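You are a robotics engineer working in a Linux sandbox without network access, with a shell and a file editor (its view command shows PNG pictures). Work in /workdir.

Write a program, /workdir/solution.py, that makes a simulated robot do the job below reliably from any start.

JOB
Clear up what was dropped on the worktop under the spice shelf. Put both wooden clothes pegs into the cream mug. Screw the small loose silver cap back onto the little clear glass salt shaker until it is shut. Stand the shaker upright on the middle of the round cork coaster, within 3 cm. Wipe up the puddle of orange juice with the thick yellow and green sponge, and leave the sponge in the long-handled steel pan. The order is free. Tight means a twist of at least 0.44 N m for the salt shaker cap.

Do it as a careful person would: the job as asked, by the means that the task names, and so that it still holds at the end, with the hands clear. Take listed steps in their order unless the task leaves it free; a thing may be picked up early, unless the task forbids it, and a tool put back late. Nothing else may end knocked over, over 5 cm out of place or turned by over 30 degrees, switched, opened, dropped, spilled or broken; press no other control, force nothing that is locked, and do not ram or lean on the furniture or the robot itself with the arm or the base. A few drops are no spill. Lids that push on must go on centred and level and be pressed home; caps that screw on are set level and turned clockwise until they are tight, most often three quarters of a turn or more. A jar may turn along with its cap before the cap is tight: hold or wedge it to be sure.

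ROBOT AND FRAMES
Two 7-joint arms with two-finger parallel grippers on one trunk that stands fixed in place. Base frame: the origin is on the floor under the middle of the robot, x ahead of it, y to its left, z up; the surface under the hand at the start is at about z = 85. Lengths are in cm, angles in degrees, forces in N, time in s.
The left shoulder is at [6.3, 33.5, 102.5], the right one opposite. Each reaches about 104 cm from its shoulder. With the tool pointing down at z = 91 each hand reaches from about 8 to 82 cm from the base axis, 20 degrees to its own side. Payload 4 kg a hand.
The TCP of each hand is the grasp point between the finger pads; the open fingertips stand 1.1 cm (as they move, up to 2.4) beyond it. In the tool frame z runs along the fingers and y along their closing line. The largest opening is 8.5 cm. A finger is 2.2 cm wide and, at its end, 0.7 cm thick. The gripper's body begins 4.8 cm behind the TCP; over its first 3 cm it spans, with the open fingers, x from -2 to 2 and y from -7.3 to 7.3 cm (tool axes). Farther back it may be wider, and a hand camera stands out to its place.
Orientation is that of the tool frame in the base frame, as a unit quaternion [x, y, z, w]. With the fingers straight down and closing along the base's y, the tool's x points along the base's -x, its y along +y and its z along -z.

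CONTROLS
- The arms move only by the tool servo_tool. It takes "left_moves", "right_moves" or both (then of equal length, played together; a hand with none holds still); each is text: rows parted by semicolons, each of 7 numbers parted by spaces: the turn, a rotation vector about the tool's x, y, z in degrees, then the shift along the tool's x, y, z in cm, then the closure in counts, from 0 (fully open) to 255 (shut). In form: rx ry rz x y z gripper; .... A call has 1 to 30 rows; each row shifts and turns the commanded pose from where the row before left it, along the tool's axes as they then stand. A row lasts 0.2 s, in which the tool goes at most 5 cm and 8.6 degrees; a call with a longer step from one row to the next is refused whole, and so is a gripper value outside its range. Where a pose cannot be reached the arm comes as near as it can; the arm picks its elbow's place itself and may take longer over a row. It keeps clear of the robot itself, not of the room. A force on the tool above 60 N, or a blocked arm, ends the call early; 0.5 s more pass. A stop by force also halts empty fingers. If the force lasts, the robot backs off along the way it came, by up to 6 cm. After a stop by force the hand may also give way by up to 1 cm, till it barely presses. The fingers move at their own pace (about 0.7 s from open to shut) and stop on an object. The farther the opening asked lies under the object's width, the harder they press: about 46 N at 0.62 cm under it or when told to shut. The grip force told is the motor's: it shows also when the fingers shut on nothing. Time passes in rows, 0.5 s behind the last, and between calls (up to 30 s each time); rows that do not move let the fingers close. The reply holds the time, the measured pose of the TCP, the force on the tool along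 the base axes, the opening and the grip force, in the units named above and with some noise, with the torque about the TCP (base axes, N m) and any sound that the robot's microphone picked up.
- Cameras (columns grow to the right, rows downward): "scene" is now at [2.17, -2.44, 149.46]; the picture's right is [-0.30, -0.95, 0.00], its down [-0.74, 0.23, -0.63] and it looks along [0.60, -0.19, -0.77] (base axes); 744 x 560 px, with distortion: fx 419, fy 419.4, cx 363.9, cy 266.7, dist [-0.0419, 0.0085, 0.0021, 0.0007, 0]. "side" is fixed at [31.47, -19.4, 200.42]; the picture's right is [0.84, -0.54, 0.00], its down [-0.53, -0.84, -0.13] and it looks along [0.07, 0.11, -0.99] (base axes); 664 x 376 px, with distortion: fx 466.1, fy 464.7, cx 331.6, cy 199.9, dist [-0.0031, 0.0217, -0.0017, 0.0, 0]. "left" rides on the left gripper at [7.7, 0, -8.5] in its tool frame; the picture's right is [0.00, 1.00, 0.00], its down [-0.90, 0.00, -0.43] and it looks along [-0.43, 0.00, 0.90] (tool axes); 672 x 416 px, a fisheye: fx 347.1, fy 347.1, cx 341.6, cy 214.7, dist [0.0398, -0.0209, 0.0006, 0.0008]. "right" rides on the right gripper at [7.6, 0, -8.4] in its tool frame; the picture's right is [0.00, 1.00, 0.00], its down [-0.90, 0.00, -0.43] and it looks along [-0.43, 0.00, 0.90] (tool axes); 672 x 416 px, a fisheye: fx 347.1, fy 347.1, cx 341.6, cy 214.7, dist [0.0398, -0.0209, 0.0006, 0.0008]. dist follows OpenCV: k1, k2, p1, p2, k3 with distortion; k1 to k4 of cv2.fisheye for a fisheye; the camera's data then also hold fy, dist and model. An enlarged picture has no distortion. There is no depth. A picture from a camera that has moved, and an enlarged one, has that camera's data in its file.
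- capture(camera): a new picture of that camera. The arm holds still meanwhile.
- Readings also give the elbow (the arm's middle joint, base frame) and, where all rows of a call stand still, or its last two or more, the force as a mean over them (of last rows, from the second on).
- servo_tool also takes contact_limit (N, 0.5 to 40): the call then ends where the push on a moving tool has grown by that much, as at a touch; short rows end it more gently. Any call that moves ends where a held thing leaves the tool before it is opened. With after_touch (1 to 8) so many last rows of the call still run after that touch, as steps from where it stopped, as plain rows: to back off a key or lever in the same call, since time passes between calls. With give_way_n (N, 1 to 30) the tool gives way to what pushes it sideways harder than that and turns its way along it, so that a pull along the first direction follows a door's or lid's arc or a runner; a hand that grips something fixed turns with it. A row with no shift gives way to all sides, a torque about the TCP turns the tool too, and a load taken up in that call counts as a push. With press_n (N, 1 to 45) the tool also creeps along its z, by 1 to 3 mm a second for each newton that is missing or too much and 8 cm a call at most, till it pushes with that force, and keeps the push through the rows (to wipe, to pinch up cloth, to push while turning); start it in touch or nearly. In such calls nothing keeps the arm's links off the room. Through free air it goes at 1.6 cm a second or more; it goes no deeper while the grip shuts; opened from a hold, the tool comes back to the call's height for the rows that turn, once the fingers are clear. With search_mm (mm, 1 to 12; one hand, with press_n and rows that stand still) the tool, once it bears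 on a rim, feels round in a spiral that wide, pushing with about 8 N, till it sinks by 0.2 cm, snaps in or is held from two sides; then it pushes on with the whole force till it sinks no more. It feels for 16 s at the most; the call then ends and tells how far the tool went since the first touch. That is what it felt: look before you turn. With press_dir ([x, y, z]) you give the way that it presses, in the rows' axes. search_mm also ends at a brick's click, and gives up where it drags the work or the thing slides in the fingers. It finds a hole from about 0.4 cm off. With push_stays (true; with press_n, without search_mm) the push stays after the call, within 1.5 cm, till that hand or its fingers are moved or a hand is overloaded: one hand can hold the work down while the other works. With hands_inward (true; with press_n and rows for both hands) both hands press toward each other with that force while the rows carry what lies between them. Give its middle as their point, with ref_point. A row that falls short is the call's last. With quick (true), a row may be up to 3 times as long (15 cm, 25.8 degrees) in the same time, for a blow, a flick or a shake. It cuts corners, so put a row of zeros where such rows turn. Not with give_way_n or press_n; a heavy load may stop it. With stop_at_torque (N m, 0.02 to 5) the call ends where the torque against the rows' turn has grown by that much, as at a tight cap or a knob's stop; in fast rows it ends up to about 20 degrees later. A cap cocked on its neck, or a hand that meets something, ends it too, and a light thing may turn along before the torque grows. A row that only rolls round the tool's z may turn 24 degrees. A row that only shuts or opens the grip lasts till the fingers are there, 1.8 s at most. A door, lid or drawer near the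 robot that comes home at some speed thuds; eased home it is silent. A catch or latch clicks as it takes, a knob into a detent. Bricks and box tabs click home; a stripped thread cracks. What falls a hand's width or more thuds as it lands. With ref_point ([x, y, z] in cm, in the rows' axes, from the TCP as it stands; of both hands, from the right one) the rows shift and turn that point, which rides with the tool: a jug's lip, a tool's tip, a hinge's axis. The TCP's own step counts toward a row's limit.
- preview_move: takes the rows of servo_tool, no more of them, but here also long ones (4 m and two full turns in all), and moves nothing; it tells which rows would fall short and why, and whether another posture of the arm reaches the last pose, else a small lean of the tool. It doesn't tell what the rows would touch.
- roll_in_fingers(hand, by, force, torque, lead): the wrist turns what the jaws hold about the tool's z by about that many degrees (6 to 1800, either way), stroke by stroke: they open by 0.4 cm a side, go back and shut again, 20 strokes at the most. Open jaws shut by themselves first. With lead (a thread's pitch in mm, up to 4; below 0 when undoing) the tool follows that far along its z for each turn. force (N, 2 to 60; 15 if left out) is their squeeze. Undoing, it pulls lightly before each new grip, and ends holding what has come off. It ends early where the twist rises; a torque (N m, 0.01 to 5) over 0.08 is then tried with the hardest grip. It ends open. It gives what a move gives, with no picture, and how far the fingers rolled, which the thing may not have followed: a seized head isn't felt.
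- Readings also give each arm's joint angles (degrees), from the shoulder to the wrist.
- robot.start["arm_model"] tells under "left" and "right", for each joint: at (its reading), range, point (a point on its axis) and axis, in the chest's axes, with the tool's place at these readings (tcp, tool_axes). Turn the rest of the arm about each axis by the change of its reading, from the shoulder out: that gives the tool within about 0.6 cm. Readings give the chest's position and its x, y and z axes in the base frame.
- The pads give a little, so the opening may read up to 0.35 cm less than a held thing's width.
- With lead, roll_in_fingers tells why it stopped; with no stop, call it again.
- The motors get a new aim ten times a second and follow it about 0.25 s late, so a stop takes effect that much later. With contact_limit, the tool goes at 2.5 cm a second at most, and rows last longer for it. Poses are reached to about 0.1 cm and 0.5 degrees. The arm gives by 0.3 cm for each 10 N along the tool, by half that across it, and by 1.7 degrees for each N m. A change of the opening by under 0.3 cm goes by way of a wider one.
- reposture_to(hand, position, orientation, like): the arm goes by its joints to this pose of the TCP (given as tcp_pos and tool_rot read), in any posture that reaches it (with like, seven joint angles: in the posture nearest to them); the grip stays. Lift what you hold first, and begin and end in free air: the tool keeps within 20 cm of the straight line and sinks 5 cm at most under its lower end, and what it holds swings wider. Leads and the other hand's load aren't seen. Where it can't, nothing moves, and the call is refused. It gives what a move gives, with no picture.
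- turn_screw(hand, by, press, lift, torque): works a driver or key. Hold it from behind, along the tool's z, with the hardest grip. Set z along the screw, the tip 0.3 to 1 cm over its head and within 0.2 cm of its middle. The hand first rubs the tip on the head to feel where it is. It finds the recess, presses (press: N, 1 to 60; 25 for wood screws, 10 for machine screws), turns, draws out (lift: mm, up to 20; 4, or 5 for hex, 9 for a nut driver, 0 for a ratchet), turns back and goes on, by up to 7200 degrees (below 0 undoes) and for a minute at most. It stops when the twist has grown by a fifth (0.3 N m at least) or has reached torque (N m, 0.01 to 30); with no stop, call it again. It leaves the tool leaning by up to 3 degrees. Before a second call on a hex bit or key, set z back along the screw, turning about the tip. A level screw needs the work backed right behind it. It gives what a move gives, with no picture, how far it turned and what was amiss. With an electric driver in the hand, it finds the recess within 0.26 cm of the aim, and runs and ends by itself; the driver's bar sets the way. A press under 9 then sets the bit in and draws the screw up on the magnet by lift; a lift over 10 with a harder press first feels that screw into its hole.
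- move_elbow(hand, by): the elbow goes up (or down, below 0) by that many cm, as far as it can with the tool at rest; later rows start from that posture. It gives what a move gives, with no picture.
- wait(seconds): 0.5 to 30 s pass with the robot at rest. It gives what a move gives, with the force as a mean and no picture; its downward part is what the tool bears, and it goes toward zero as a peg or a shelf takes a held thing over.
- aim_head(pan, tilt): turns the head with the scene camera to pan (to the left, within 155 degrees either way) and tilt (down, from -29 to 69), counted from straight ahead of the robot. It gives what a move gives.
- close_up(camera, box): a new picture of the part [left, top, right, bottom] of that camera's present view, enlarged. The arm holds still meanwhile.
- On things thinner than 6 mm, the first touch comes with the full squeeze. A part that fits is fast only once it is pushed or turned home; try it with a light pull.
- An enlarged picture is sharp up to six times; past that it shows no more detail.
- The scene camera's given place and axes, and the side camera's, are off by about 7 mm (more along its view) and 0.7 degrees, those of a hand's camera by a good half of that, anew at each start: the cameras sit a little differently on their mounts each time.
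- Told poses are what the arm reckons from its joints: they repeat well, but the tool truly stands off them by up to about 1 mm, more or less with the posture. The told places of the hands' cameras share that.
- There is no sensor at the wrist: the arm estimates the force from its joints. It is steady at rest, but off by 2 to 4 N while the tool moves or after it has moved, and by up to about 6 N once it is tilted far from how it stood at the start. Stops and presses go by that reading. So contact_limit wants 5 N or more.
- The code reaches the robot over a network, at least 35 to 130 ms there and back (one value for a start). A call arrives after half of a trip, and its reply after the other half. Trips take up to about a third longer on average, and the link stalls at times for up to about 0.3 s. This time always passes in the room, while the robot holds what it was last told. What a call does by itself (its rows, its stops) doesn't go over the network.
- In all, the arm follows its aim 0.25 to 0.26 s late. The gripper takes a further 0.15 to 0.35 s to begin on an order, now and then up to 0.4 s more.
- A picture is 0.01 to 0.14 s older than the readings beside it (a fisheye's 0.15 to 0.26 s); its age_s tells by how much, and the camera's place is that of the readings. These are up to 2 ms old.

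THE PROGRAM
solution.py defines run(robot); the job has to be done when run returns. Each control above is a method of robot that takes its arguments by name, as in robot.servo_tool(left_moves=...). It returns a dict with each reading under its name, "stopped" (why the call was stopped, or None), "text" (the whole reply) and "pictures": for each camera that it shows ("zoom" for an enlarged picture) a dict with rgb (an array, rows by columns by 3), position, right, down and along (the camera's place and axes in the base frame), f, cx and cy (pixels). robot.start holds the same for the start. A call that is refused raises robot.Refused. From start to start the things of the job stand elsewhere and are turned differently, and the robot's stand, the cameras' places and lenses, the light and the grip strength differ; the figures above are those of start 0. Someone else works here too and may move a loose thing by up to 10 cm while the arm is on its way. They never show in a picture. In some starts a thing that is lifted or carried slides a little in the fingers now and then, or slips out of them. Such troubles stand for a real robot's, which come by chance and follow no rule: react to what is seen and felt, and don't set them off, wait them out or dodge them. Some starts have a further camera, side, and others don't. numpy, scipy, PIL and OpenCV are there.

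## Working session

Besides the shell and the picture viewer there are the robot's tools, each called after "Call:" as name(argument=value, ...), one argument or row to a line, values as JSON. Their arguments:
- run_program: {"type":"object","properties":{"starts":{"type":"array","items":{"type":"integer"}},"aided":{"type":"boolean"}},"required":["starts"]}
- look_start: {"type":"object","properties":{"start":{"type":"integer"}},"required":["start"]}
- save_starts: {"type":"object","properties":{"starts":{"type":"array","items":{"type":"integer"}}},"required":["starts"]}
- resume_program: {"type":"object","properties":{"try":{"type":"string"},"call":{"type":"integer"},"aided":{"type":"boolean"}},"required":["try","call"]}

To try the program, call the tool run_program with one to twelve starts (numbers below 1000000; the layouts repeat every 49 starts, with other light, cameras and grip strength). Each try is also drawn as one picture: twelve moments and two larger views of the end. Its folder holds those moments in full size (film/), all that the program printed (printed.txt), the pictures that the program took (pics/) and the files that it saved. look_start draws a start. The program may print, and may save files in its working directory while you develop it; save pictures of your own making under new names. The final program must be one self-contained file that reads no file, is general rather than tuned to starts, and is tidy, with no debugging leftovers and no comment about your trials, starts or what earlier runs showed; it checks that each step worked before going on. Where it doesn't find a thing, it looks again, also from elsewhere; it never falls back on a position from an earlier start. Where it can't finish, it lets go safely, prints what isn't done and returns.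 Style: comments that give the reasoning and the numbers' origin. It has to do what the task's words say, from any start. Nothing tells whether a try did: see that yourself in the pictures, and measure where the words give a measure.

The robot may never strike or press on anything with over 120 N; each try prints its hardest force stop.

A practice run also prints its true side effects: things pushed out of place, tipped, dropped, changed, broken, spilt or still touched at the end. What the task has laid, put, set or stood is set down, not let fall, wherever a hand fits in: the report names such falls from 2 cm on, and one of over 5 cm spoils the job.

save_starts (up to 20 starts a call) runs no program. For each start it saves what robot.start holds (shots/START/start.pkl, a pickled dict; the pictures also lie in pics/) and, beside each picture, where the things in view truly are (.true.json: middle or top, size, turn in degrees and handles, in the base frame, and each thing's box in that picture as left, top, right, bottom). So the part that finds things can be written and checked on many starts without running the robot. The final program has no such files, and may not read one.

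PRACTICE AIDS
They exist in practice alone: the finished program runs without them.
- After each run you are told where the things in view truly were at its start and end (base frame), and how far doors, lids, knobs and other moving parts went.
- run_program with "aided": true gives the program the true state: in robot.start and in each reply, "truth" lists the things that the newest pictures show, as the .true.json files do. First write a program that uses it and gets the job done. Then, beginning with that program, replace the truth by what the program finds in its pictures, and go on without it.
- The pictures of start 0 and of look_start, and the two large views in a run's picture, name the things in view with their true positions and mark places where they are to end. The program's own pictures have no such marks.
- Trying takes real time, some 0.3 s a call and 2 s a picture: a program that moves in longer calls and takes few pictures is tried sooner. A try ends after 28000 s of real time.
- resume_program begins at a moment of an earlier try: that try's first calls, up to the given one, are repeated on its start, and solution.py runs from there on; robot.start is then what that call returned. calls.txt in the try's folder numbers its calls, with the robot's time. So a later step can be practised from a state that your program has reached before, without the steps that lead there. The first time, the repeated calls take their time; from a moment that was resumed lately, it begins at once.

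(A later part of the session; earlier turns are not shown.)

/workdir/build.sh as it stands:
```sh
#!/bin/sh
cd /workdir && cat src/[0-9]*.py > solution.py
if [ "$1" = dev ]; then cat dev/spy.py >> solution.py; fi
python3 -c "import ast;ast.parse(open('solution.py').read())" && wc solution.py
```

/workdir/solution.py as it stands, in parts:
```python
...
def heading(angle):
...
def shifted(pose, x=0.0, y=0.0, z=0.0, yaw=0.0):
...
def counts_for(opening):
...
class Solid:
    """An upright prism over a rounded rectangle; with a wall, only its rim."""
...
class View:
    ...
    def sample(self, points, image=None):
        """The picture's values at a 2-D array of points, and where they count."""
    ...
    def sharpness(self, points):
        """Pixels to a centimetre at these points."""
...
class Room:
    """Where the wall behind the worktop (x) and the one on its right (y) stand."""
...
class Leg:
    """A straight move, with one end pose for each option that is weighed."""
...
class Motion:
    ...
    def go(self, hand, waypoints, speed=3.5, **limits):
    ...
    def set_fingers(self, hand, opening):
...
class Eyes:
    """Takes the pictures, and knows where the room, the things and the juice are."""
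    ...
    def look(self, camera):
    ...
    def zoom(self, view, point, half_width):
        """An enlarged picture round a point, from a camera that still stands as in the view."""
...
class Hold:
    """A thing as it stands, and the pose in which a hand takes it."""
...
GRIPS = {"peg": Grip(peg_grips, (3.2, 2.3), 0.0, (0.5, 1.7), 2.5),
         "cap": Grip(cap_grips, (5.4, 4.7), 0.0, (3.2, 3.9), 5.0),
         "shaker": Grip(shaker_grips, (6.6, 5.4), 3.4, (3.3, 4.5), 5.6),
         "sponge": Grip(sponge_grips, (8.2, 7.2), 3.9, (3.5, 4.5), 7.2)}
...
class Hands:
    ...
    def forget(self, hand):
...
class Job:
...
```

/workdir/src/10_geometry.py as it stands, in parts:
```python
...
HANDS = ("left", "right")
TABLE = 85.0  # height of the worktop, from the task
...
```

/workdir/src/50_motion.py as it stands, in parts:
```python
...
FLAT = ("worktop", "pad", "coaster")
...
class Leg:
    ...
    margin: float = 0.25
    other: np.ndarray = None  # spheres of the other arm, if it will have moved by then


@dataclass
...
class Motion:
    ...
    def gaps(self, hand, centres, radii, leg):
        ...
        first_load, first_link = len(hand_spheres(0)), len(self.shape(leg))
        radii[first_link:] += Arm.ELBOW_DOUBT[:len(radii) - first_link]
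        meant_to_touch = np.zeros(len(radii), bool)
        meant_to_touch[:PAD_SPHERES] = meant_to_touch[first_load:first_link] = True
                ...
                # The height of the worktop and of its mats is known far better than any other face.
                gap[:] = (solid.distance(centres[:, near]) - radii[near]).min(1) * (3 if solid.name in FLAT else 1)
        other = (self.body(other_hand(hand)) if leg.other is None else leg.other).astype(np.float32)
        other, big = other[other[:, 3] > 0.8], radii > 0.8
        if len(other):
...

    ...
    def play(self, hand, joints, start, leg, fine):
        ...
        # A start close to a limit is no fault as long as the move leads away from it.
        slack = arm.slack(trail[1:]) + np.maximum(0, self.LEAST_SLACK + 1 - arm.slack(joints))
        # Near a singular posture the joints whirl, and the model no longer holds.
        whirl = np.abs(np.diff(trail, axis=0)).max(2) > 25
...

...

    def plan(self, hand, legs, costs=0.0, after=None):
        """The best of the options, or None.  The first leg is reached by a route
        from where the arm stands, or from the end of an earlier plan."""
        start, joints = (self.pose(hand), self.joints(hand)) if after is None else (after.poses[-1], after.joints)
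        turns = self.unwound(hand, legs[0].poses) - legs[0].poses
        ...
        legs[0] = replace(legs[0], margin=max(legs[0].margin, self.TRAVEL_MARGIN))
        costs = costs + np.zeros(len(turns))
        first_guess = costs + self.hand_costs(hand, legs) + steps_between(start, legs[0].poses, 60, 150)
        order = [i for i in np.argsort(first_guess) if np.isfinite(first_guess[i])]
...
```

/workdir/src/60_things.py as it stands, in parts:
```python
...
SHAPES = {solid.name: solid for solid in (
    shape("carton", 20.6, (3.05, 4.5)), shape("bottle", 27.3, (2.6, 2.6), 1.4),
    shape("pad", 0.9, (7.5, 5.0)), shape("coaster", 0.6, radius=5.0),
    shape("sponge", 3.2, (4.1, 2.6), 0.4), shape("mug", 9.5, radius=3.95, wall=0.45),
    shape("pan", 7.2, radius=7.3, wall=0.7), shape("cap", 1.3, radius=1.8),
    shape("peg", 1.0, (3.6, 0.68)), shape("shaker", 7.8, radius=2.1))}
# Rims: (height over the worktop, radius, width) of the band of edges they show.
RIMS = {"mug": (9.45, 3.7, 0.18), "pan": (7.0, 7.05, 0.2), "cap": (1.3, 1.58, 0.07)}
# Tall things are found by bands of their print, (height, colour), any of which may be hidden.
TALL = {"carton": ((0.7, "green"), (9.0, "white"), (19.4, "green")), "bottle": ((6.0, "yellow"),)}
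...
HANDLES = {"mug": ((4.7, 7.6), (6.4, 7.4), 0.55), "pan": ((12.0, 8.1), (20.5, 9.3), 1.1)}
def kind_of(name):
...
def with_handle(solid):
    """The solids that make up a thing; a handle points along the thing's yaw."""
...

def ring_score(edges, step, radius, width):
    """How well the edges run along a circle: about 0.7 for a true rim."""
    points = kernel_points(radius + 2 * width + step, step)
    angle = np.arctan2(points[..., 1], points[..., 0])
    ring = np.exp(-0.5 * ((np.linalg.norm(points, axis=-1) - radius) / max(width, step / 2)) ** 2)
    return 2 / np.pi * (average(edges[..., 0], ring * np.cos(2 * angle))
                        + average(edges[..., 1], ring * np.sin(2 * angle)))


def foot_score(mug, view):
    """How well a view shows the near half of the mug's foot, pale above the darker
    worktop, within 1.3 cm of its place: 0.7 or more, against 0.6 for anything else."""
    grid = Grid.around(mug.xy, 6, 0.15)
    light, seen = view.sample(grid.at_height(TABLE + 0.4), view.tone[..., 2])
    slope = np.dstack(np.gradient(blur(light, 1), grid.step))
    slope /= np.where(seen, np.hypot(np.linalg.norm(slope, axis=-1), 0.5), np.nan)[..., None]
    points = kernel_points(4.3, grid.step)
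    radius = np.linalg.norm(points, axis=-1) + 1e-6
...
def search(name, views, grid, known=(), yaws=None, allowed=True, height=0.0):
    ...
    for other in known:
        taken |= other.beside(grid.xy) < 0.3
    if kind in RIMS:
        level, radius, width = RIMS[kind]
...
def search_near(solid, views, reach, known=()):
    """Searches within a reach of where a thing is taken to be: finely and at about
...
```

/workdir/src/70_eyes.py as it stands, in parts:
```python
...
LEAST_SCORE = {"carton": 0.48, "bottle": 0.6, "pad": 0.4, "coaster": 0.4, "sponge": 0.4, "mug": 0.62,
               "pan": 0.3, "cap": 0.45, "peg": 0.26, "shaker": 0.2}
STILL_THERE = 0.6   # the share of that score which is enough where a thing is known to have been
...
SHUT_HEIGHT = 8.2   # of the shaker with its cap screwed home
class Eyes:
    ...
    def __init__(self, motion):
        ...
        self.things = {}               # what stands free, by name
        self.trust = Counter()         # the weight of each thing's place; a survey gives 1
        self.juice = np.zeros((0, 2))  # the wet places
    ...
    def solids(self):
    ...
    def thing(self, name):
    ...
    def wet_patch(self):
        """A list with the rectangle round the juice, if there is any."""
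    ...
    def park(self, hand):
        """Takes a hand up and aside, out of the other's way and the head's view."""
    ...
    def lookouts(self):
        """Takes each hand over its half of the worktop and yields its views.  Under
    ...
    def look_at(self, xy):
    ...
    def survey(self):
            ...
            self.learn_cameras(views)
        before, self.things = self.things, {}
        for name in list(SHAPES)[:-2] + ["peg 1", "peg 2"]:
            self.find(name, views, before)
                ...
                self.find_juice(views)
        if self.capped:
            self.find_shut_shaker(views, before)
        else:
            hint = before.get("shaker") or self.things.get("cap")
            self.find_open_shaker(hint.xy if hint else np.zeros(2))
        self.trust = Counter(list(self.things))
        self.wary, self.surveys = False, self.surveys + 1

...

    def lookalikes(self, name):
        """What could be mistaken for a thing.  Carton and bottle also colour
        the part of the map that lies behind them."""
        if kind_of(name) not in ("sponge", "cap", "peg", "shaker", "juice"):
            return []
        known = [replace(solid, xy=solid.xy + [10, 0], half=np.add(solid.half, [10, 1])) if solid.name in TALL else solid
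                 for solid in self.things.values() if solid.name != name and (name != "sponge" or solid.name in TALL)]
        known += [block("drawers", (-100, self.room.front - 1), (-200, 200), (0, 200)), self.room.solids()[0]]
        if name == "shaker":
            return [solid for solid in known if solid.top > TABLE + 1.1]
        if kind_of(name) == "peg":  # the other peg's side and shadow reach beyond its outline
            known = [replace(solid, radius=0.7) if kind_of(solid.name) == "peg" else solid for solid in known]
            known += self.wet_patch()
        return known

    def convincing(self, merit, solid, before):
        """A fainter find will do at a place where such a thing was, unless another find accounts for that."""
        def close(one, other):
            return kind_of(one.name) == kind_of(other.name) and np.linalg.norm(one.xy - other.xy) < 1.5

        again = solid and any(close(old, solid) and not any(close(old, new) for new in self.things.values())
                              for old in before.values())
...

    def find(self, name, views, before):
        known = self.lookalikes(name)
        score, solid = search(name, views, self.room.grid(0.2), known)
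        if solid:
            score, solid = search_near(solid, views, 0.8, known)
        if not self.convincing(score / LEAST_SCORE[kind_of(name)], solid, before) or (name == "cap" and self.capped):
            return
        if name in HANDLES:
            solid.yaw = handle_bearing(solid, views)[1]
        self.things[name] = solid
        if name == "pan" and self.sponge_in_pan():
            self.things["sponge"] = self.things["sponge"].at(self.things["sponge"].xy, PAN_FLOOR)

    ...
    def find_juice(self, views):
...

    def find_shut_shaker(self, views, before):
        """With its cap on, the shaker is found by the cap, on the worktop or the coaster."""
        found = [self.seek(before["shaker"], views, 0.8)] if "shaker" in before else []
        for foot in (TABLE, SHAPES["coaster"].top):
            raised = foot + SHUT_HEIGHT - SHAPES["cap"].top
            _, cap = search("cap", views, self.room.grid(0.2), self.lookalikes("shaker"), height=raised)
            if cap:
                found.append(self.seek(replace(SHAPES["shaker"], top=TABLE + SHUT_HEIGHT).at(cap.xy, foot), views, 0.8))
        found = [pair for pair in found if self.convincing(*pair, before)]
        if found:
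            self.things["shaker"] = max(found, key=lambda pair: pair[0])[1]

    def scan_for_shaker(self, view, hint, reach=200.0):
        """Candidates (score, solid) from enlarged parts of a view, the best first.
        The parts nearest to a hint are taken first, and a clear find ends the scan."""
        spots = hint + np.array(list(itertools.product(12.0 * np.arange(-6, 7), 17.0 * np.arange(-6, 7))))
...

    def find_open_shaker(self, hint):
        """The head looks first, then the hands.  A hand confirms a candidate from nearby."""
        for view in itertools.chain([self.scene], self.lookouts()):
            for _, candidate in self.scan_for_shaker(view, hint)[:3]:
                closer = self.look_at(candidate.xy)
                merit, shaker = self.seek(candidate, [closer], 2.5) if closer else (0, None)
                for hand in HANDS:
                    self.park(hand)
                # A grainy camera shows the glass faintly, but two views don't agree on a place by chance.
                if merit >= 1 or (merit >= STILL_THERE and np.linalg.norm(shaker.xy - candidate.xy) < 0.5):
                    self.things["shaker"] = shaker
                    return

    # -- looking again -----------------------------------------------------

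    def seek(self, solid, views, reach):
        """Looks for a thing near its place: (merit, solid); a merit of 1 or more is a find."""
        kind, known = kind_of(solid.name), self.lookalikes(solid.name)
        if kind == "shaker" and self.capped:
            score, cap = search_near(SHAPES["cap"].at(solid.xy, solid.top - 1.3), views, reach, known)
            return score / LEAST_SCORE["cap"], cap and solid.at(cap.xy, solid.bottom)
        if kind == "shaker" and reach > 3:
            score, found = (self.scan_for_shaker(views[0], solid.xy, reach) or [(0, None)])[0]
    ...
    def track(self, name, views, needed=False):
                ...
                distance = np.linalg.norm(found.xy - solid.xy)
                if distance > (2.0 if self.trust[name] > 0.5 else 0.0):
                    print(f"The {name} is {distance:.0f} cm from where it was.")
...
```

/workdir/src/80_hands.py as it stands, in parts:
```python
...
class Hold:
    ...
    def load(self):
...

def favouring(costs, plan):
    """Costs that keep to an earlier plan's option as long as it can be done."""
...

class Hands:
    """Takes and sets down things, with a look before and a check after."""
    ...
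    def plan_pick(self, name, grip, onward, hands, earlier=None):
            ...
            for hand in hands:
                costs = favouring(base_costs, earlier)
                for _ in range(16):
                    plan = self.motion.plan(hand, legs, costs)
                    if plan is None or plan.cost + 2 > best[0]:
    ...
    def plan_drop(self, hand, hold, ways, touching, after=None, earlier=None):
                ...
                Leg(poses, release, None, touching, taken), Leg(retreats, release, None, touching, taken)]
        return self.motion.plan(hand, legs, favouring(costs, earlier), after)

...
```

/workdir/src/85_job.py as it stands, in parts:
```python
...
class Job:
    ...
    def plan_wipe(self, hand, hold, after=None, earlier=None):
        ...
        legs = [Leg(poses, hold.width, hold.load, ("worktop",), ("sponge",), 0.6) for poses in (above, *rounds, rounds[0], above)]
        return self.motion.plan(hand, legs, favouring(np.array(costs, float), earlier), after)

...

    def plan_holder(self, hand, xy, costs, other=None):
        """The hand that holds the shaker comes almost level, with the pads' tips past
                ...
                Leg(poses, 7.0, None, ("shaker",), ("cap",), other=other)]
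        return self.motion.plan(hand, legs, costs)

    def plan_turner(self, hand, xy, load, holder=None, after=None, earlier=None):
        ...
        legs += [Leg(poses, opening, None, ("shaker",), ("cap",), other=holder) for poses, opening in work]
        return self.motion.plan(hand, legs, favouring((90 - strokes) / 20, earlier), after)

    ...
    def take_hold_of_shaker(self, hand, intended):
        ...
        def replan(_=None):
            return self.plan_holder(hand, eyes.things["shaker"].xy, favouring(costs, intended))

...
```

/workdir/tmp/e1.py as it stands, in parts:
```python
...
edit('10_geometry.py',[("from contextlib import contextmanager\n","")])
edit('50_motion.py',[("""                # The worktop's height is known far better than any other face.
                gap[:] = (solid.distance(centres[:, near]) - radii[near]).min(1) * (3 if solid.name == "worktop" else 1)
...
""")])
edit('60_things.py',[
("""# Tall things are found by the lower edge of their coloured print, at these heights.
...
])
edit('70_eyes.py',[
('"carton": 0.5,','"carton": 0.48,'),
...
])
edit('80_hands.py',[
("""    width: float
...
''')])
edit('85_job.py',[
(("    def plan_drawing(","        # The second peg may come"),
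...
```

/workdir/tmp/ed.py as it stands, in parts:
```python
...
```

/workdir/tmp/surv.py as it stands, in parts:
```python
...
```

```bash
cd /workdir; cat dev/e7.py; head -50 dev/lab.py; cat runs/034_start9/printed.txt | head -20; tail -30 runs/034_start9/solution.py
```

```text
def run(robot):
    L = Lab(robot); M, H = L.M, L.H
    def rel(): return wrap(L.T("salt shaker cap")["yaw"] - L.T("salt shaker")["yaw"])
    def seat(e):
        xy = L.centre() + e
        M.follow(H, make_pose(xy + [0.6, 0], 95.7, -90), 0.5)
        L.play(np.tile(M.pose(H), (12, 1)), press_n=5); rim = M.pose(H)[2]; L.out.append("rim %.2f" % rim)
        for k in range(6):
            u = np.array([1.0, 0]) * (-1) ** k; side = np.array([0, (0, 0, 0.2, -0.2, -0.2, 0.2)[k]])
            def at(d, z, t, y=0): return placed(np.r_[0, 0, 0, -t * u, -90.0 + y], [0, 0, 2.55], np.r_[xy + side + d * u, rim - 2.55 + z])
            M.follow(H, [shifted(M.pose(H), z=0.8), at(0.55, 0.8, 10), at(0.55, 0.1, 10)], 0.4)
            L.play(line((at(0.55, 0.1, 10), at(-0.45, 0.1, 10), 10), (at(-0.45, 0.1, 10), at(-0.45, 0.1, 0, -8), 12),
                        (at(-0.45, 0.1, 0, -8), at(-0.3, 0.1, 0, 8), 4), (at(-0.3, 0.1, 0, 8), at(-0.15, 0.1, 0, -8), 4)), press_n=4.5)
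            L.out.append("hook %.2f/%d" % (rim - M.pose(H)[2], round(L.dz() * 10)))
            if rim - M.pose(H)[2] > 0.17:
                for f in (12, 18, 24):
                    M.servo(H, np.zeros((8, 6)), press_n=f); L.out.append("p%d %.2f/%d" % (f, rim - M.pose(H)[2], round(L.dz() * 10)))
                    if rim - M.pose(H)[2] > 0.55: L.tell("end"); return True
    seat(np.zeros(2)); print(L.out, L.T("salt shaker"), M.pose(H))
    p = M.pose(H); p[3:5] = 0
    for stroke in range(6):
        M.set_fingers(H, 6)
        M.follow(H, np.r_[p[:2], 94.6, 0, 0, -80], 1); M.set_fingers(H, 0); print("idle", np.round(L.tq(), 2), rel())
        for part in range(3):
            st = M.servo(H, [[0, 0, 4, 0, 0, 0]] * 6, stop_at_torque=0.55)
            print(stroke, M.pose(H), rel(), L.T("salt shaker")["yaw"], L.T("salt shaker cap")["foot_top_z"], np.round(L.tq(), 2), st)
    for lim in (0.3, 0.45, 0.6, 0.75, 0.9):
        M.set_fingers(H, 5); M.set_fingers(H, 0)
        st = M.servo(H, [[0, 0, -1, 0, 0, 0]] * 10, stop_at_torque=lim); print("undo", lim, M.pose(H), rel(), np.round(L.tq(), 2), st)


class Lab:
    def __init__(s, robot):
        np.set_printoptions(precision=2, suppress=True, linewidth=200)
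        s.M = M = Motion(robot); s.H = "right"; M.counts = {h: 255 for h in HANDS}; s.out = []
        M.call("capture", camera="left")
    def T(s, n): return next(t for t in s.M.reading["truth"] if t["name"] == n)
    def dz(s): return s.T("salt shaker cap")["centre"][2] - s.T("salt shaker")["centre"][2]
    def tell(s, w):
        a, c = s.T("salt shaker"), s.T("salt shaker cap")
        s.out.append("%s z%.2f d%s t%d/%d" % (w, s.M.pose(s.H)[2], ",".join(map(str, np.round(np.subtract(c["centre"], a["centre"]) * 10).astype(int))), a["tilt"], c["tilt"]))
    def play(s, poses, **kw):
        for k in range(0, len(poses), 30):
            position, axes = s.M.tool(s.H); out = []
            for p, a in zip(poses[k:k + 30, :3], axes_of(poses[k:k + 30])):
                out.append(np.r_[rotation_vector(axes.T @ a), (p - position) @ axes]); position, axes = p, a
            if "press_n" in kw:
                kw["press_dir"] = (-UP @ s.M.tool(s.H)[1]).tolist()
            st = s.M.servo(s.H, out, **kw)
            if st: s.out.append("STOP " + st[:40])
    def centre(s):
        s.off = np.array(s.T("salt shaker cap")["centre"]) - s.M.pose(s.H)[:3]
        return np.array(s.T("salt shaker")["centre"][:2]) - s.off[:2]
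    def reset(s, label):
        M, H = s.M, s.H
        print(label, " | ".join(s.out)); s.out.clear()
        M.set_fingers("left", 0)
        for _ in range(9):
            M.set_fingers(H, 5.0); M.set_fingers("left", 5.2); M.set_fingers("left", 0)
            c = s.T("salt shaker cap")["centre"]
            M.follow(H, make_pose(c, c[2] + 1.9, -130), 1); M.set_fingers(H, 0)
            M.follow(H, [make_pose(c, c[2] + 2.0, -70), make_pose(c, c[2] + 2.45, -65)], 0.2)
            if s.dz() > 4.15:
                M.follow(H, make_pose(c, c[2] + 3.2, -65), 0.2); break
        else: raise SystemExit
        M.follow(H, [np.r_[M.pose(H)[:2], 97.2, 0, 0, M.pose(H)[5]], [27, -20, 97.2, 0, 0, -90], [27, -20, 87.55, 0, 0, -90]], 2.0)
        M.set_fingers(H, 5.0)
        M.follow(H, make_pose(s.T("salt shaker cap")["centre"], 87.55, -90), 1); M.set_fingers(H, 0)
        M.set_fingers("left", 5.2); M.set_fingers("left", 0)
        M.follow(H, [[27, -20, 97.2, 0, 0, -90], [32.4, -10.5, 97.2, 0, 0, -90]], 2.0)
    def tq(s):
        R = s.M.reading; lever = np.r_[s.M.pose("left")[:2] - s.T("salt shaker")["centre"][:2], 0] / 100
        return -(R["left_wrist_torque"][2] + np.cross(lever, R["left_contact_force"])[2]), R["right_wrist_torque"][2]
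    def brief(s):
        s.out.append("%d/%d T%.2f,%.2f" % (round(s.dz() * 10), round((s.M.pose(s.H)[2] - 90.7) * 10), *s.tq()))
def line(*parts): return np.vstack([np.linspace(a, b, n + 1)[1:] for a, b, n in parts])
no plan 4.6 60
no plan 4.6 60
no plan 4.6 60
no plan 4.6 60
no plan 4.6 60
{(4.6, 40): ['0.1', '0.1', '-0.0', '0.0', '0.1', '-0.4(3.67>0.00)'], (5.4, 40): ['0.0', '0.0', '0.1', '0.1', '0.1'], (4.6, 20): ['-0.0', '0.0', '-0.0', '0.0', '0.1']}
    np.set_printoptions(precision=2, suppress=True, linewidth=200)
    M = Motion(robot); res = {}
    T = {t["name"]: t for t in M.call("capture", camera="scene")["truth"] if "centre" in t}
    room = Room(85.0, -59.75)
    shaker = replace(SHAPES["shaker"], top=TABLE + 8.2).at(T["salt shaker"]["centre"][:2], TABLE)
    sponge = SHAPES["sponge"].at(T["sponge"]["centre"][:2], TABLE)
    M.solids = lambda: room.solids() + [shaker, replace(sponge, half=(0, 0), radius=5)]
    hand = "left"
    for rep in range(20):
      for height, lean in ((4.6, 40), (4.6, 60), (5.4, 40), (4.6, 20)):
        poses = np.array([placed(make_pose(shaker.xy, 0, yaw, lean), [0, 0, 0.8], np.r_[shaker.xy, TABLE + height]) for yaw in (-45, -30)])
        legs = [Leg(shifted(backed(poses, 7.0), z=2.0), 6.6), Leg(poses, 6.6, touching=("shaker", "worktop"))]
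        plan = M.plan(hand, legs)
        if not plan:
            print("no plan", height, lean); continue
        M.set_fingers(hand, 6.6); M.go(hand, plan.route); P = plan.poses[1]
        M.follow(hand, P, 1.0)
        o = [M.set_fingers(hand, 0)]
        for q in ([shifted(P, z=4)], [shifted(P, z=4, x=-3), shifted(P, z=4)] * 3):
            st = M.follow(hand, np.array(q), 3.0 if len(q) > 1 else 1.0); o.append(M.opening(hand))
        M.follow(hand, shifted(P, z=-0.3), 0.5, contact_limit=7)
        slid = M.pose(hand)[2] - P[2]
        res.setdefault((height, lean), []).append("%.1f" % slid + ("(%.2f>%.2f)" % (o[0], o[-1]) if slid > 0.25 or o[-1] < 3.5 else ""))
        M.set_fingers(hand, 6.6); M.follow(hand, plan.poses[0], 2.0)
        if slid > 0.8 or o[-1] < 3.5:
            t = [t for t in M.call("capture", camera=hand)["truth"] if t["name"] == "salt shaker"]
            if not t or t[0].get("tilt", 0) > 20:
                print(res); return
            shaker = shaker.at(t[0]["centre"][:2], TABLE)
    for k, v in res.items(): print(k, " ".join(v))
```

```bash
cd /workdir/tmp; export OMP_NUM_THREADS=1; python3 log.py 031_start12 70 80; python3 log.py 031_start25 74 84;  python3 log.py 035_start25 212 224; python3 log.py 035_start14 75 82
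```

```text
70 127s close_up zoom<seek<track 086_zoom.png
71 147s sv set_fingers<pick<put_peg_away r [ 41.1 -36.  113.1  -0.3   0.3   0.2] o3.18 F[ 0. -0.  2.]
72 152s sv trace<carry<approach r [ 30.4 -33.8  93.4 -29.9  33.6 131.5] o3.18 F[ 0. -3.  4.]
73 152s capture check<approach<pick 090_scene.png
74 152s capture check<approach<pick 091_right.png
75 152s close_up zoom<seek<track 092_zoom.png
76 155s sv trace<carry<approach r [ 30.4 -33.7  93.4 -30.1  33.2 131.9] o3.18 F[ 0. -4.  4.]
77 158s sv trace<feel_to<pick r [ 27.6 -30.5  87.6 -30.4  33.5 132.6] o3.18 F[-2. -4.  3.]
78 160s sv set_fingers<pick<put_peg_away r [ 27.6 -30.5  87.6 -30.4  33.5 132.6] o0.00 F[-2. -4.  3.]
79 161s sv set_fingers<back_off<clear_hands r [ 27.6 -30.5  87.6 -30.4  33.5 132.6] o2.42 F[-2. -4.  3.]
74 130s close_up zoom<seek<track 088_zoom.png
75 147s sv set_fingers<pick<put_peg_away r [ 41.  -36.1 113.   -0.   -0.1  -0.1] o3.23 F[-1. -0. -2.]
76 150s sv trace<carry<approach r [ 45.3 -28.9  95.1  15.1  -0.8  -3.8] o3.23 F[-2. -0. -3.]
77 150s capture check<approach<pick 092_scene.png
78 150s capture check<approach<pick 093_right.png
79 150s close_up zoom<seek<track 094_zoom.png
80 152s sv trace<carry<approach r [ 45.2 -29.1  95.1  15.1  -0.8  -3.8] o3.23 F[-2. -0. -4.]
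81 156s sv trace<feel_to<pick r [ 46.7 -29.2  87.8  14.7  -1.   -4.3] o3.23 F[-0.  0. -1.]
82 157s sv set_fingers<pick<put_peg_away r [ 46.7 -29.2  87.8  14.7  -1.   -4.3] o0.00 F[-1.  1. -1.]
83 159s sv set_fingers<back_off<clear_hands r [ 46.7 -29.2  87.8  14.7  -1.   -4.3] o2.41 F[-1.  1. -1.]
212 396s sv trace<carry<approach l [ 60.3  -9.9  96.8  10.2 -38.7 -75.2] o6.60 F[-2. -1. -2.]
213 396s capture check<approach<pick 241_scene.png
214 396s capture check<approach<pick 242_left.png
215 398s sv trace<carry<approach l [ 60.6  -9.5  96.5  10.4 -38.6 -74.7] o6.60 F[-2.  1. -0.]
216 402s sv trace<feel_to<pick l [ 61.5 -13.9  89.2  10.1 -38.6 -75.3] o6.60 F[-1. -0. -1.]
217 404s sv set_fingers<pick<stand_shaker l [ 61.5 -13.9  89.2  10.1 -38.6 -75.3] o3.88 F[-0.  0. -1.]
218 406s sv trace<carry<pick l [ 61.6 -13.9  91.7  10.4 -38.6 -74.8] o3.57 F[-0.  1. -2.]
219 407s sv trace<lower<keep_hold l [ 61.6 -13.9  91.4  10.5 -38.6 -74.8] o3.57 F[ 1.  0. -2.] STOP stopped in row 3 (left hand): the force on the tool changed by as much as was asked; the c
220 408s sv set_fingers<let_go<lower l [ 61.6 -13.9  91.4  10.5 -38.6 -74.9] o5.58 F[ 1. -0. -1.]
221 412s sv trace<back_off<clear_hands l [ 60.7 -10.7  96.2  10.6 -38.7 -74.8] o5.58 F[ 1. -1. -2.]
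222 416s sv trace<travel<park l [ 43.2  43.  112.2   0.2   0.    9.9] o5.58 F[ 0.  1. -0.]
223 417s sv trace<travel<park r [ 40.9 -36.  113.    0.1  -0.1  -0.1] o5.98 F[-1. -0. -2.]
75 103s sv trace<carry<approach r [ 37.4 -10.2  94.6   4.2  29.9  81.9] o3.19 F[-1.  0.  1.]
76 103s capture check<approach<pick 088_scene.png
77 103s capture check<approach<pick 089_right.png
78 105s sv trace<carry<approach r [ 37.3 -10.2  94.5   4.2  29.9  81.9] o3.19 F[-0.  1.  1.]
79 109s sv trace<feel_to<pick r [37.8 -7.2 87.9  4.2 29.9 81.8] o3.19 F[-1.  1.  1.]
80 110s sv set_fingers<pick<put_peg_away r [37.8 -7.2 87.9  4.1 29.5 81.9] o0.00 F[-1.  1.  2.]
81 111s sv set_fingers<back_off<clear_hands r [37.8 -7.2 87.9  4.1 29.5 81.9] o2.39 F[-1.  1.  2.]
```

```bash
cd /workdir; cp -r src src_035; cd tmp; cat > e2.py <<'E'
from ed import edit
edit('60_things.py',[
('"pan": (7.0, 7.05, 0.2)','"pan": (7.0, 6.95, 0.15)'),
(('def ring_score(','def foot_score('),'''def ring_score(edges, step, radius, width):
    """How well the edges run along a circle: about 0.7 for a true rim.  This is a geometric
    mean over six sectors, so that a line or an arc won't do; three of them may be hidden."""
    points = kernel_points(radius + 2 * width + step, step)
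    angle = np.arctan2(points[..., 1], points[..., 0])
    ring = np.exp(-0.5 * ((np.linalg.norm(points, axis=-1) - radius) / max(width, step / 2)) ** 2)
    logs = []
    for sector in range(6):
        arc = ring * (np.floor(3 * angle / np.pi) % 6 == sector)
        kernels = arc * np.cos(2 * angle), arc * np.sin(2 * angle)
        fit = sum(average(edges[..., k], kernel) * np.abs(kernel).sum() for k, kernel in enumerate(kernels))
        logs.append(np.log(np.maximum(fit / arc.sum(), 0) + 0.1))
    seen = np.isfinite(logs).sum(0)
    return np.where(seen >= 3, np.exp(np.nansum(logs, 0) / np.maximum(seen, 1)) - 0.1, np.nan)


'''),
('''        taken |= other.beside(grid.xy) < 0.3
''','''        taken |= other.beside(grid.xy) < (solid.radius - 0.5 if kind in RIMS else 0.3)
'''),
])
edit('50_motion.py',[
('''    other: np.ndarray = None  # spheres of the other arm, if it will have moved by then
''','''    other: np.ndarray = None  # spheres of the other arm, if it will have moved by then
    lenient: bool = False     # whether part of the allowances for doubt is given up
'''),
('''        radii[first_link:] += Arm.ELBOW_DOUBT[:len(radii) - first_link]
''','''        radii[first_link:] += Arm.ELBOW_DOUBT[:len(radii) - first_link] * (0.7 if leg.lenient else 1)
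'''),
('''(3 if solid.name in FLAT else 1)
''','''(3 if solid.name in FLAT else 1)
                gap += leg.lenient * (3.0 if solid.name == "trunk" else 0.2)  # the robot avoids its trunk by itself
'''),
('''        slack = arm.slack(trail[1:]) + np.maximum(0, self.LEAST_SLACK + 1 - arm.slack(joints))
''','''        slack = arm.slack(trail[1:]) + np.maximum(3 * leg.lenient, self.LEAST_SLACK + 1 - arm.slack(joints))
'''),
(('    def plan(self, hand, legs','        start, joints = (self.pose'),'''    def plan(self, hand, legs, costs=0.0, after=None, earlier=None):
        """The best of the options, or None.  The first leg is reached by a route from where the
        arm stands, or from the end of the plan that it comes after.  An earlier plan's option is
        kept as long as it can be done, and work that has begun is not given up for a hair's breadth."""
        costs = costs - 20.0 * (np.arange(len(legs[0].poses)) == (earlier.option if earlier else -1))
        plan = self.search(hand, legs, costs, after)
        if plan is None and (earlier or any(map(len, self.load.values()))):
            plan = self.search(hand, [replace(leg, lenient=True) for leg in legs], costs, after)
        return plan

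    def search(self, hand, legs, costs, after):
        """Tries the most promising options first, and on plain routes before random ones."""
'''),
('''        costs = costs + np.zeros(len(turns))
''',''),
])
edit('80_hands.py',[
(('def favouring(','class Hands'),''),
('costs = favouring(base_costs, earlier)','costs = base_costs.copy()'),
('plan = self.motion.plan(hand, legs, costs)','plan = self.motion.plan(hand, legs, costs, earlier=earlier)'),
('legs, favouring(costs, earlier), after)','legs, costs, after, earlier)'),
])
edit('85_job.py',[
('favouring(np.array(costs, float), earlier), after)','np.array(costs, float), after, earlier)'),
('def plan_holder(self, hand, xy, costs, other=None):','def plan_holder(self, hand, xy, costs, other=None, earlier=None):'),
('        return self.motion.plan(hand, legs, costs)\n','        return self.motion.plan(hand, legs, costs, earlier=earlier)\n'),
('favouring((90 - strokes) / 20, earlier), after)','(90 - strokes) / 20, after, earlier)'),
('.xy, favouring(costs, intended))','.xy, costs, earlier=intended)'),
])
E
python3 e2.py; grep -n favouring ../src/*; cat t23.py | head -3; python3 log.py 035_start18 218 275 | grep -v "^.*sv trace"
```

```text
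from surv import *
# which things each survey found, against the truth
for run in sys.argv[1:]:
218 466s capture check<_run_code<_run_module_as_main 246_scene.png
221 469s capture survey<look_over<_run_code 249_scene.png
222 469s close_up zoom<survey<look_over 250_zoom.png
223 469s close_up zoom<survey<look_over 251_zoom.png
224 469s close_up zoom<survey<look_over 252_zoom.png
225 469s close_up zoom<survey<look_over 253_zoom.png
226 469s close_up zoom<survey<look_over 254_zoom.png
227 469s close_up zoom<survey<look_over 255_zoom.png
229 472s capture lookouts<survey<look_over 257_right.png
231 473s capture lookouts<survey<look_over 259_right.png
233 475s capture lookouts<survey<look_over 261_right.png
235 478s capture lookouts<survey<look_over 263_right.png
237 479s capture lookouts<survey<look_over 265_right.png
239 481s capture lookouts<survey<look_over 267_right.png
242 486s capture lookouts<survey<look_over 270_left.png
244 487s capture lookouts<survey<look_over 272_left.png
246 489s capture lookouts<survey<look_over 274_left.png
248 491s capture lookouts<survey<look_over 276_left.png
250 493s capture lookouts<survey<look_over 278_left.png
252 494s capture lookouts<survey<look_over 281_left.png
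256 509s capture survey<look_over<_run_code 285_scene.png
257 509s close_up zoom<survey<look_over 286_zoom.png
258 509s close_up zoom<survey<look_over 287_zoom.png
259 509s close_up zoom<survey<look_over 288_zoom.png
260 509s close_up zoom<survey<look_over 289_zoom.png
261 509s close_up zoom<survey<look_over 290_zoom.png
262 509s close_up zoom<survey<look_over 291_zoom.png
264 511s capture lookouts<survey<look_over 293_right.png
266 513s capture lookouts<survey<look_over 295_right.png
268 514s capture lookouts<survey<look_over 297_right.png
270 517s capture lookouts<survey<look_over 299_right.png
272 519s capture lookouts<survey<look_over 301_right.png
274 520s capture lookouts<survey<look_over 303_right.png
```

```bash
cd /workdir/tmp; cat > e3.py <<'E'
from ed import edit
edit('70_eyes.py',[
('"pan": 0.3, "cap": 0.45,','"pan": 0.27, "cap": 0.38,'),
('''        self.trust = Counter()         # the weight''','''        self.missing = {}              # where the things that have got lost were last
        self.trust = Counter()         # the weight'''),
('''        before, self.things = self.things, {}
''','''        before, self.things = {**self.missing, **self.things}, {}
'''),
(('''        if self.capped:
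            self.find_shut_shaker''','        self.trust = Counter(list'),'''        if self.capped:
            self.find_shut_shaker(views, before)
        else:
            hint = before.get("shaker") or self.things.get("cap")
            self.find_open_shaker(hint.xy if hint else np.zeros(2))
        self.missing = {name: solid for name, solid in before.items() if name not in self.things and kind_of(name) != "peg"}
'''),
(('    def lookalikes(','    def convincing('),'''    def lookalikes(self, name):
        """What could be mistaken for a thing.  Carton and bottle also colour
        the part of the map that lies behind them."""
        if name in TALL:
            return []
        known = [block("drawers", (-100, self.room.front - 1), (-200, 200), (0, 200))] + self.room.solids()[:2]
        if name in ("pad", "coaster", "mug", "pan"):
            return known
        for solid in self.things.values():
            if solid.name in TALL:
                known.append(replace(solid, xy=solid.xy + [10, 0], half=np.add(solid.half, [10, 1])))
            elif name not in (solid.name, "sponge"):
                known += with_handle(solid) if name == "shaker" else [solid]
        if name == "shaker":
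            return [solid for solid in known if solid.top > TABLE + 1.1]
        if kind_of(name) == "peg":  # the other peg's side and shadow reach beyond its outline
            known = [replace(solid, radius=0.7) if kind_of(solid.name) == "peg" else solid for solid in known]
            known += self.wet_patch()
        return known

'''),
(('    def find(self, name','        if name in HANDLES:\n            solid.yaw'),'''    def find(self, name, views, before):
        """Takes the best place on the worktop, or the old one if that is nearly as good."""
        known = self.lookalikes(name)
        score, solid = search(name, views, self.room.grid(0.2), known)
        if solid:
            score, solid = search_near(solid, views, 0.8, known)
        if name in before and name in RIMS:
            again = search_near(before[name], views, 0.8, known)
            score, solid = again if again[0] > 0.8 * score else (score, solid)
        if not self.convincing(score / LEAST_SCORE[kind_of(name)], solid, before) or (name == "cap" and self.capped):
            return
'''),
(('    def find_shut_shaker(','    def scan_for_shaker('),'''    def find_shut_shaker(self, views, before):
        """With its cap on, the shaker is found by the cap, on the worktop or the coaster.
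        Against the pale wall that is faint, and a hand has to look from nearby."""
        candidates = [before["shaker"]] if "shaker" in before else []
        for foot in (TABLE, SHAPES["coaster"].top):
            raised = foot + SHUT_HEIGHT - SHAPES["cap"].top
            _, cap = search("cap", views, self.room.grid(0.2), self.lookalikes("shaker"), height=raised)
            candidates += [replace(SHAPES["shaker"], top=TABLE + SHUT_HEIGHT).at(cap.xy, foot)] if cap else []
        merit, shaker = max([self.seek(solid, views, 0.8) for solid in candidates] + [(0, None)], key=lambda pair: pair[0])
        if merit >= 1:
            self.things["shaker"] = shaker
        else:
            self.confirm_shaker(candidates)

'''),
(('    def find_open_shaker(','    # -- looking again'),'''    def find_open_shaker(self, hint):
        """The head looks first, then the hands."""
        for view in itertools.chain([self.scene], self.lookouts()):
            if self.confirm_shaker([solid for _, solid in self.scan_for_shaker(view, hint)[:3]]):
                return

    def confirm_shaker(self, candidates):
        """A hand looks at each candidate from nearby, until one is beyond doubt, and the best counts."""
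        best = 0.0
        for candidate in candidates:
            closer = self.look_at(candidate.xy)
            merit, shaker = self.seek(candidate, [closer], 2.5) if closer else (0, None)
            for hand in HANDS:
                self.park(hand)
            # A grainy camera shows it faintly, but two views don't agree on a place by chance.
            if merit > max(best, STILL_THERE) and (merit >= 1 or np.linalg.norm(shaker.xy - candidate.xy) < 0.5):
                best, self.things["shaker"] = merit, shaker
            if best > 1.4:
                break
        return best > 0

'''),
('if distance > (2.0 if self.trust','if distance > (3.0 if self.trust'),
])
E
python3 e3.py; cd ..; ./build.sh dev; cd tmp;  cat > t34.py <<'E'
from surv import *
# replay the finding part of each survey with the present code
for run in sys.argv[1:]:
    L=Log(run); E,S=surveys(L); TT=truths(L)
    for s in S:
        V=views_of(L,E,s)[1:]; T=TT[s[-1]]; st=L[s[0]]['state']; before=L.things(s[0]) if st else {}
        E.things={}; E.puddle=None; o=[]
        E.capped='cap' in T and T['cap'][0][1]>90
        for name in list(SHAPES)[:-2]+['peg 1','peg 2']:
            E.find(name,V,before)
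            if name=='pan': E.find_juice(V)
        if E.capped:
            E.confirm_shaker=lambda c:o.append('closer look')
            E.find_shut_shaker(V,before)
        for k,x in E.things.items():
            t=T.get(kind_of(k)); e=min(np.linalg.norm(y[0]-x.xy) for y in t) if t else -1
            o.append(k+('(%.1f)'%e if e>0.45 else ''))
        print(run,s[0],' '.join(o),flush=True)
E
export OMP_NUM_THREADS=1; (python3 t34.py 035_start{10,11,13,14,15,16,17,19} > a.txt 2>&1 &  python3 t34.py 035_start{25,26,27} 030_start{0,1,2,4,5,6} > b.txt 2>&1; wait); cat a.txt b.txt
```

```text
  2286  14223 117516 solution.py
035_start10 6 carton bottle pad coaster sponge mug pan cap peg 1 peg 2
035_start10 238 carton bottle pad coaster sponge(0.9) mug pan shaker
035_start10 296 carton bottle pad coaster sponge(0.9) mug pan shaker
035_start11 6 carton bottle pad coaster sponge mug pan(0.5) cap peg 1 peg 2
035_start11 234 carton bottle pad coaster sponge(0.8) mug pan(0.5) shaker
035_start13 6 carton bottle pad coaster sponge mug pan cap peg 1 peg 2
035_start13 227 carton bottle pad coaster sponge(0.7) mug pan shaker
035_start14 7 carton bottle pad coaster sponge mug pan cap peg 1 peg 2
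035_start14 85 carton bottle pad coaster sponge mug pan cap peg 1 peg 2
035_start14 335 carton bottle pad coaster sponge mug pan shaker
035_start15 6 carton bottle pad coaster sponge mug pan cap peg 1 peg 2
035_start15 66 carton bottle pad coaster sponge mug pan cap peg 1 peg 2
035_start15 192 carton bottle pad coaster sponge(0.6) mug pan(0.5) cap peg 1
035_start15 348 carton bottle pad coaster sponge(0.6) mug pan shaker
035_start16 6 carton bottle pad coaster sponge mug pan cap peg 1 peg 2
035_start16 235 carton bottle pad coaster sponge(0.6) mug pan shaker
035_start17 5 carton bottle pad coaster sponge mug pan cap peg 1 peg 2
035_start17 290 carton bottle pad coaster sponge(1.1) mug pan shaker
035_start19 6 carton bottle pad coaster sponge mug pan cap peg 1 peg 2
035_start19 59 carton bottle pad coaster sponge mug pan cap peg 1 peg 2
035_start19 277 carton bottle pad coaster sponge(0.6) mug pan shaker
035_start25 6 carton bottle pad coaster sponge mug pan cap peg 1 peg 2
035_start25 224 carton bottle pad coaster sponge(0.8) mug pan shaker
035_start25 259 carton bottle pad coaster sponge(0.6) mug pan shaker
035_start25 294 carton bottle pad coaster sponge(0.8) mug pan shaker
035_start25 350 carton bottle pad coaster sponge(0.8) mug pan shaker
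035_start26 6 carton bottle pad coaster sponge mug pan cap peg 1 peg 2
035_start26 196 carton bottle pad coaster sponge(0.9) mug pan cap
035_start26 266 carton bottle pad coaster sponge(0.9) mug pan cap
035_start26 308 carton bottle pad coaster sponge(0.9) mug pan cap
035_start26 350 carton bottle pad coaster sponge(0.9) mug pan cap
035_start26 474 carton bottle pad coaster sponge(0.8) mug pan shaker
035_start26 510 carton bottle pad coaster sponge(0.9) mug pan shaker
035_start27 4 carton bottle pad coaster sponge mug pan cap peg 1 peg 2
035_start27 250 carton bottle pad coaster sponge(0.6) mug pan shaker
030_start0 6 carton bottle pad coaster sponge mug pan cap peg 1 peg 2
030_start0 127 carton bottle pad coaster sponge mug pan cap
030_start0 245 carton bottle pad coaster sponge mug pan shaker
030_start0 280 carton bottle pad coaster sponge mug pan shaker
030_start0 357 carton bottle pad coaster sponge(0.6) mug pan shaker
030_start1 6 carton bottle pad coaster sponge mug pan cap peg 1 peg 2
030_start1 215 carton bottle pad coaster sponge(0.8) mug pan shaker
030_start2 5 carton bottle pad coaster sponge mug pan cap peg 1 peg 2
030_start2 398 carton bottle pad coaster sponge(0.8) mug pan cap
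030_start2 550 carton bottle pad coaster sponge(0.7) mug pan shaker
030_start4 4 carton bottle pad coaster sponge mug pan cap peg 1 peg 2
030_start4 219 carton bottle pad coaster sponge(0.6) mug pan shaker
030_start5 6 carton bottle pad coaster sponge mug pan cap peg 1 peg 2
030_start5 236 carton bottle pad coaster sponge(0.9) mug pan shaker
030_start6 5 carton bottle pad coaster sponge mug pan cap peg 1 peg 2
030_start6 221 carton bottle pad coaster sponge(0.7) mug pan shaker
```

View /workdir/runs/034_start9/pics/383_left.png

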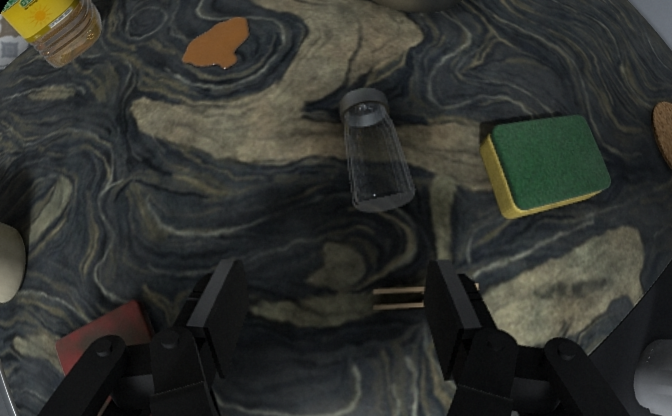

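```bash
cd /workdir/tmp; export OMP_NUM_THREADS=1; for r in 10 11 13 14 16 17 18 19 25 26 27; do python3 log.py 035_start$r 190 540 | grep -A1 "carry<pick" | tail -2 | cut -c1-130; done; head -5 ../runs/035_start10/calls.txt; cat ../runs/034_start9/calls.txt | head -3
```

```text
281 567s sv trace<carry<pick l [  27.4  -25.    91.4  -30.1  -51.8 -120. ] o3.77 F[ 0. -0. -2.]
282 570s sv trace<carry<approach l [ 47.  -50.2  92.3  15.3 -58.3 -75.3] o3.77 F[ 1.  2. -1.]
219 446s sv trace<carry<pick r [  39.3   -8.7   91.8  -10.4  -38.7 -105.1] o3.87 F[-2. -2. -0.]
220 449s sv trace<carry<approach r [  35.5  -44.    92.1  -19.9  -34.4 -119.7] o3.87 F[2. 0. 0.]
210 467s sv trace<carry<pick r [ 31.9   4.2  91.7 -10.3  38.9 105.1] o3.84 F[-0.  0.  0.]
211 474s sv trace<carry<approach r [ 40.4 -44.   92.6 -10.3 -34.4 -91.6] o3.84 F[-1.  0. -2.]
320 540s sv trace<carry<pick r [ 48.7  -6.2  90.3 -22.3  20.  137.9] o1.32 F[-1.  0. -0.]
321 545s sv trace<carry<approach r [ 56.9  20.9 103.5  29.    7.9 195.2] o1.32 F[1. 0. 0.]
219 423s sv trace<carry<pick l [ 56.5 -24.4  91.7  10.5 -38.6 -74.7] o3.88 F[-0.  1.  1.]
220 426s sv trace<carry<approach l [ 39.1 -18.6  92.4  10.1 -38.5 -75.4] o3.88 F[1. 1. 1.]
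275 423s sv trace<carry<pick l [  34.7   -5.3   91.7  -10.3  -38.8 -104.8] o3.88 F[-1. -0. -2.]
276 428s sv trace<carry<approach l [ 32.2 -44.9  92.2  -0.1 -39.9 -90.4] o3.88 F[-3.  1. -2.]
205 445s sv trace<carry<pick l [  31.6   -3.2   91.5  -15.6  -58.  -104.6] o3.87 F[-0.  1. -1.]
206 450s sv trace<carry<approach l [ 29.3 -53.2  92.2  15.3 -58.2 -75.5] o3.87 F[-2. -1.  0.]
260 497s sv trace<carry<pick r [57.7  5.2 90.2 10.9 43.9 76.3] o1.33 F[-0. -1.  1.]
261 504s sv trace<carry<approach r [ 70.2  24.4 107.9  39.1  22.3 209.8] o1.33 F[-1. -1. -1.]
335 546s sv trace<carry<pick l [ 61.5 -13.9  91.6  10.1 -38.7 -75.1] o3.84 F[-2. -1. -0.]
336 549s sv trace<carry<approach l [ 47.8 -37.1  92.4   0.2 -40.2 -89.5] o3.84 F[ 2. -0. -1.]
458 824s sv trace<carry<pick l [ 52.1  -9.1  91.7  10.3 -38.6 -75. ] o3.88 F[0. 1. 1.]
459 826s sv trace<carry<approach l [ 40.5 -26.6  92.3  10.3 -38.7 -75. ] o3.88 F[ 0. -0.  1.]
235 455s sv trace<carry<pick l [36.5  6.4 91.7 28.2 28.5 44.7] o3.86 F[ 0.  2. -1.]
236 458s sv trace<carry<approach l [ 38.7 -25.3  92.4  38.7 -10.7 -14.7] o3.78 F[ 0.  1. -0.]
1 7.4 s reposture_to
2 11.8 s servo_tool
3 18.0 s servo_tool
4 22.7 s reposture_to
5 23.9 s aim_head
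1 6.5 s servo_tool
2 14.6 s reposture_to
3 16.2 s servo_tool
```

```bash
cd /workdir; cat > tmp/mkstate.py <<'E'
from surv import *
import base64,zlib
# python3 mkstate.py run:call ... -> dev/states.py
out=[]
for a in sys.argv[1:]:
    run,n=a.split(':'); n=int(n); L=Log(run); E=L.eyes(n); st=L[n+1]['state']
    capped='cap' not in st['things'] and not any(h['solid']['name']=='cap' for h in st['holds'].values())
    juice=next(e['state']['juice'] for e in L if e['state'] and e['state']['juice'])
    out.append(dict(key=L[n]['R']['left_joint angles']+L[n]['R']['right_joint angles'],state=st,marble=E.marble.astype(np.float16),capped=capped,tag=a))
open('/workdir/dev/states.py','w').write('\n_STATES = "%s"\n'%base64.b64encode(zlib.compress(pickle.dumps(out))).decode())
E
cat > dev/resume.py <<'E'


def _resumed(robot):
    import base64, zlib
    key = np.r_[robot.start["left_joint angles"], robot.start["right_joint angles"]]
    S = min(_pickle.loads(zlib.decompress(base64.b64decode(_STATES))), key=lambda s: np.abs(key - s["key"]).max())
    st = S["state"]
    views, measure = Eyes.view_of, Room.measure
    Eyes.view_of, Room.measure = lambda *a: None, lambda v: Room(*st["room"])
    robot.start["pictures"] = dict.fromkeys(("scene",) + HANDS)
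    job = Job(robot)
    Eyes.view_of, Room.measure = views, measure
    E = job.eyes
    E.mounts, E.marble, E.wary, E.surveys, E.capped = st["mounts"], S["marble"].astype(np.float32), False, 1, S["capped"]
    E.things = {k: Solid(**v) for k, v in st["things"].items()}
    E.trust = Counter(list(E.things))
    E.puddle = np.array([E.room.back - 22.3, E.room.side + 54])
    job.tight, job.pegs_in_mug = S["capped"], 2 - sum("peg" in k for k in E.things)
    for h, v in st["holds"].items():
        job.hands.holds[h] = Hold(Solid(**v["solid"]), v["pose"], v["width"])
        job.motion.load[h] = st["load"][h]
        job.motion.counts[h] = counts_for(GRIPS[kind_of(v["solid"]["name"])].asked)
    print("resumed", S["tag"])
    return job


def _topple(job, rng, turn=None):
    M, H = job.motion, job.hands
    hand, = H.holds
    pose = M.pose(hand)
    for _ in range(20):
        goal = np.r_[pose[:2] + rng.uniform(-2, 2, 2), pose[2] - 0.3, 0, 0, pose[5] + (rng.uniform(-60, 60) if turn is None else turn)]
        goal[3:5] = (np.linalg.norm(pose[3:5]) - 42) * heading(goal[5])
        plan = M.plan(hand, [Leg(goal[None], 3.9)])
        if plan: break
    M.go(hand, plan.route)
    job.eyes.missing["shaker"] = H.holds[hand].solid.at(goal[:2], TABLE)
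    H.forget(hand); M.set_fingers(hand, 8.0)
    M.go(hand, shifted(M.pose(hand), z=8.0))
    return hand
E
cat > dev/exp_top.py <<'E'


def _plain_run(robot):
    job = _resumed(robot); E, M = job.eyes, job.motion
    rng = np.random.default_rng(int(robot.start["t"] * 10))
    _topple(job, rng)
    E.wary = True
    for h in HANDS: E.park(h)
    def truth():
        return next((t for t in M.reading.get("truth", []) if t["name"] == "salt shaker"), None)
    E.scene = E.look("scene"); t = truth(); print(t)
    c = np.array(t["centre"]) if t else np.r_[E.missing["shaker"].xy, 87]
    for k in range(2): E.zoom(E.scene, c + np.r_[rng.uniform(-4, 4, 2), 0], 12)
    for k in range(4):
        v = E.look_at(c[:2] + rng.uniform(-5, 5, 2) * (k > 0))
        if v:
            E.zoom(v, c + np.r_[rng.uniform(-3, 3, 2), 0], 12); E.zoom(v, c, 8)
        for h in HANDS: E.park(h)
    for v in E.lookouts():
        if v.sample(c[None, None])[1].all() and v.sharpness(c) > 9: E.zoom(v, c + np.r_[rng.uniform(-3, 3, 2), 0], 12)
    print(truth())
E
cd tmp; export OMP_NUM_THREADS=1; python3 mkstate.py 035_start11:219 035_start13:210 035_start16:219 035_start17:275 035_start18:205 035_start25:335 035_start26:458 035_start27:235 035_start10:281; cd ..; ./build.sh dev; cat dev/states.py dev/resume.py dev/exp_top.py >> solution.py; wc solution.py; sed -n 219p runs/035_start11/calls.txt
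```

```text
  2286  14223 117516 solution.py
   2349   14532 1693537 solution.py
219 445.6 s servo_tool
```

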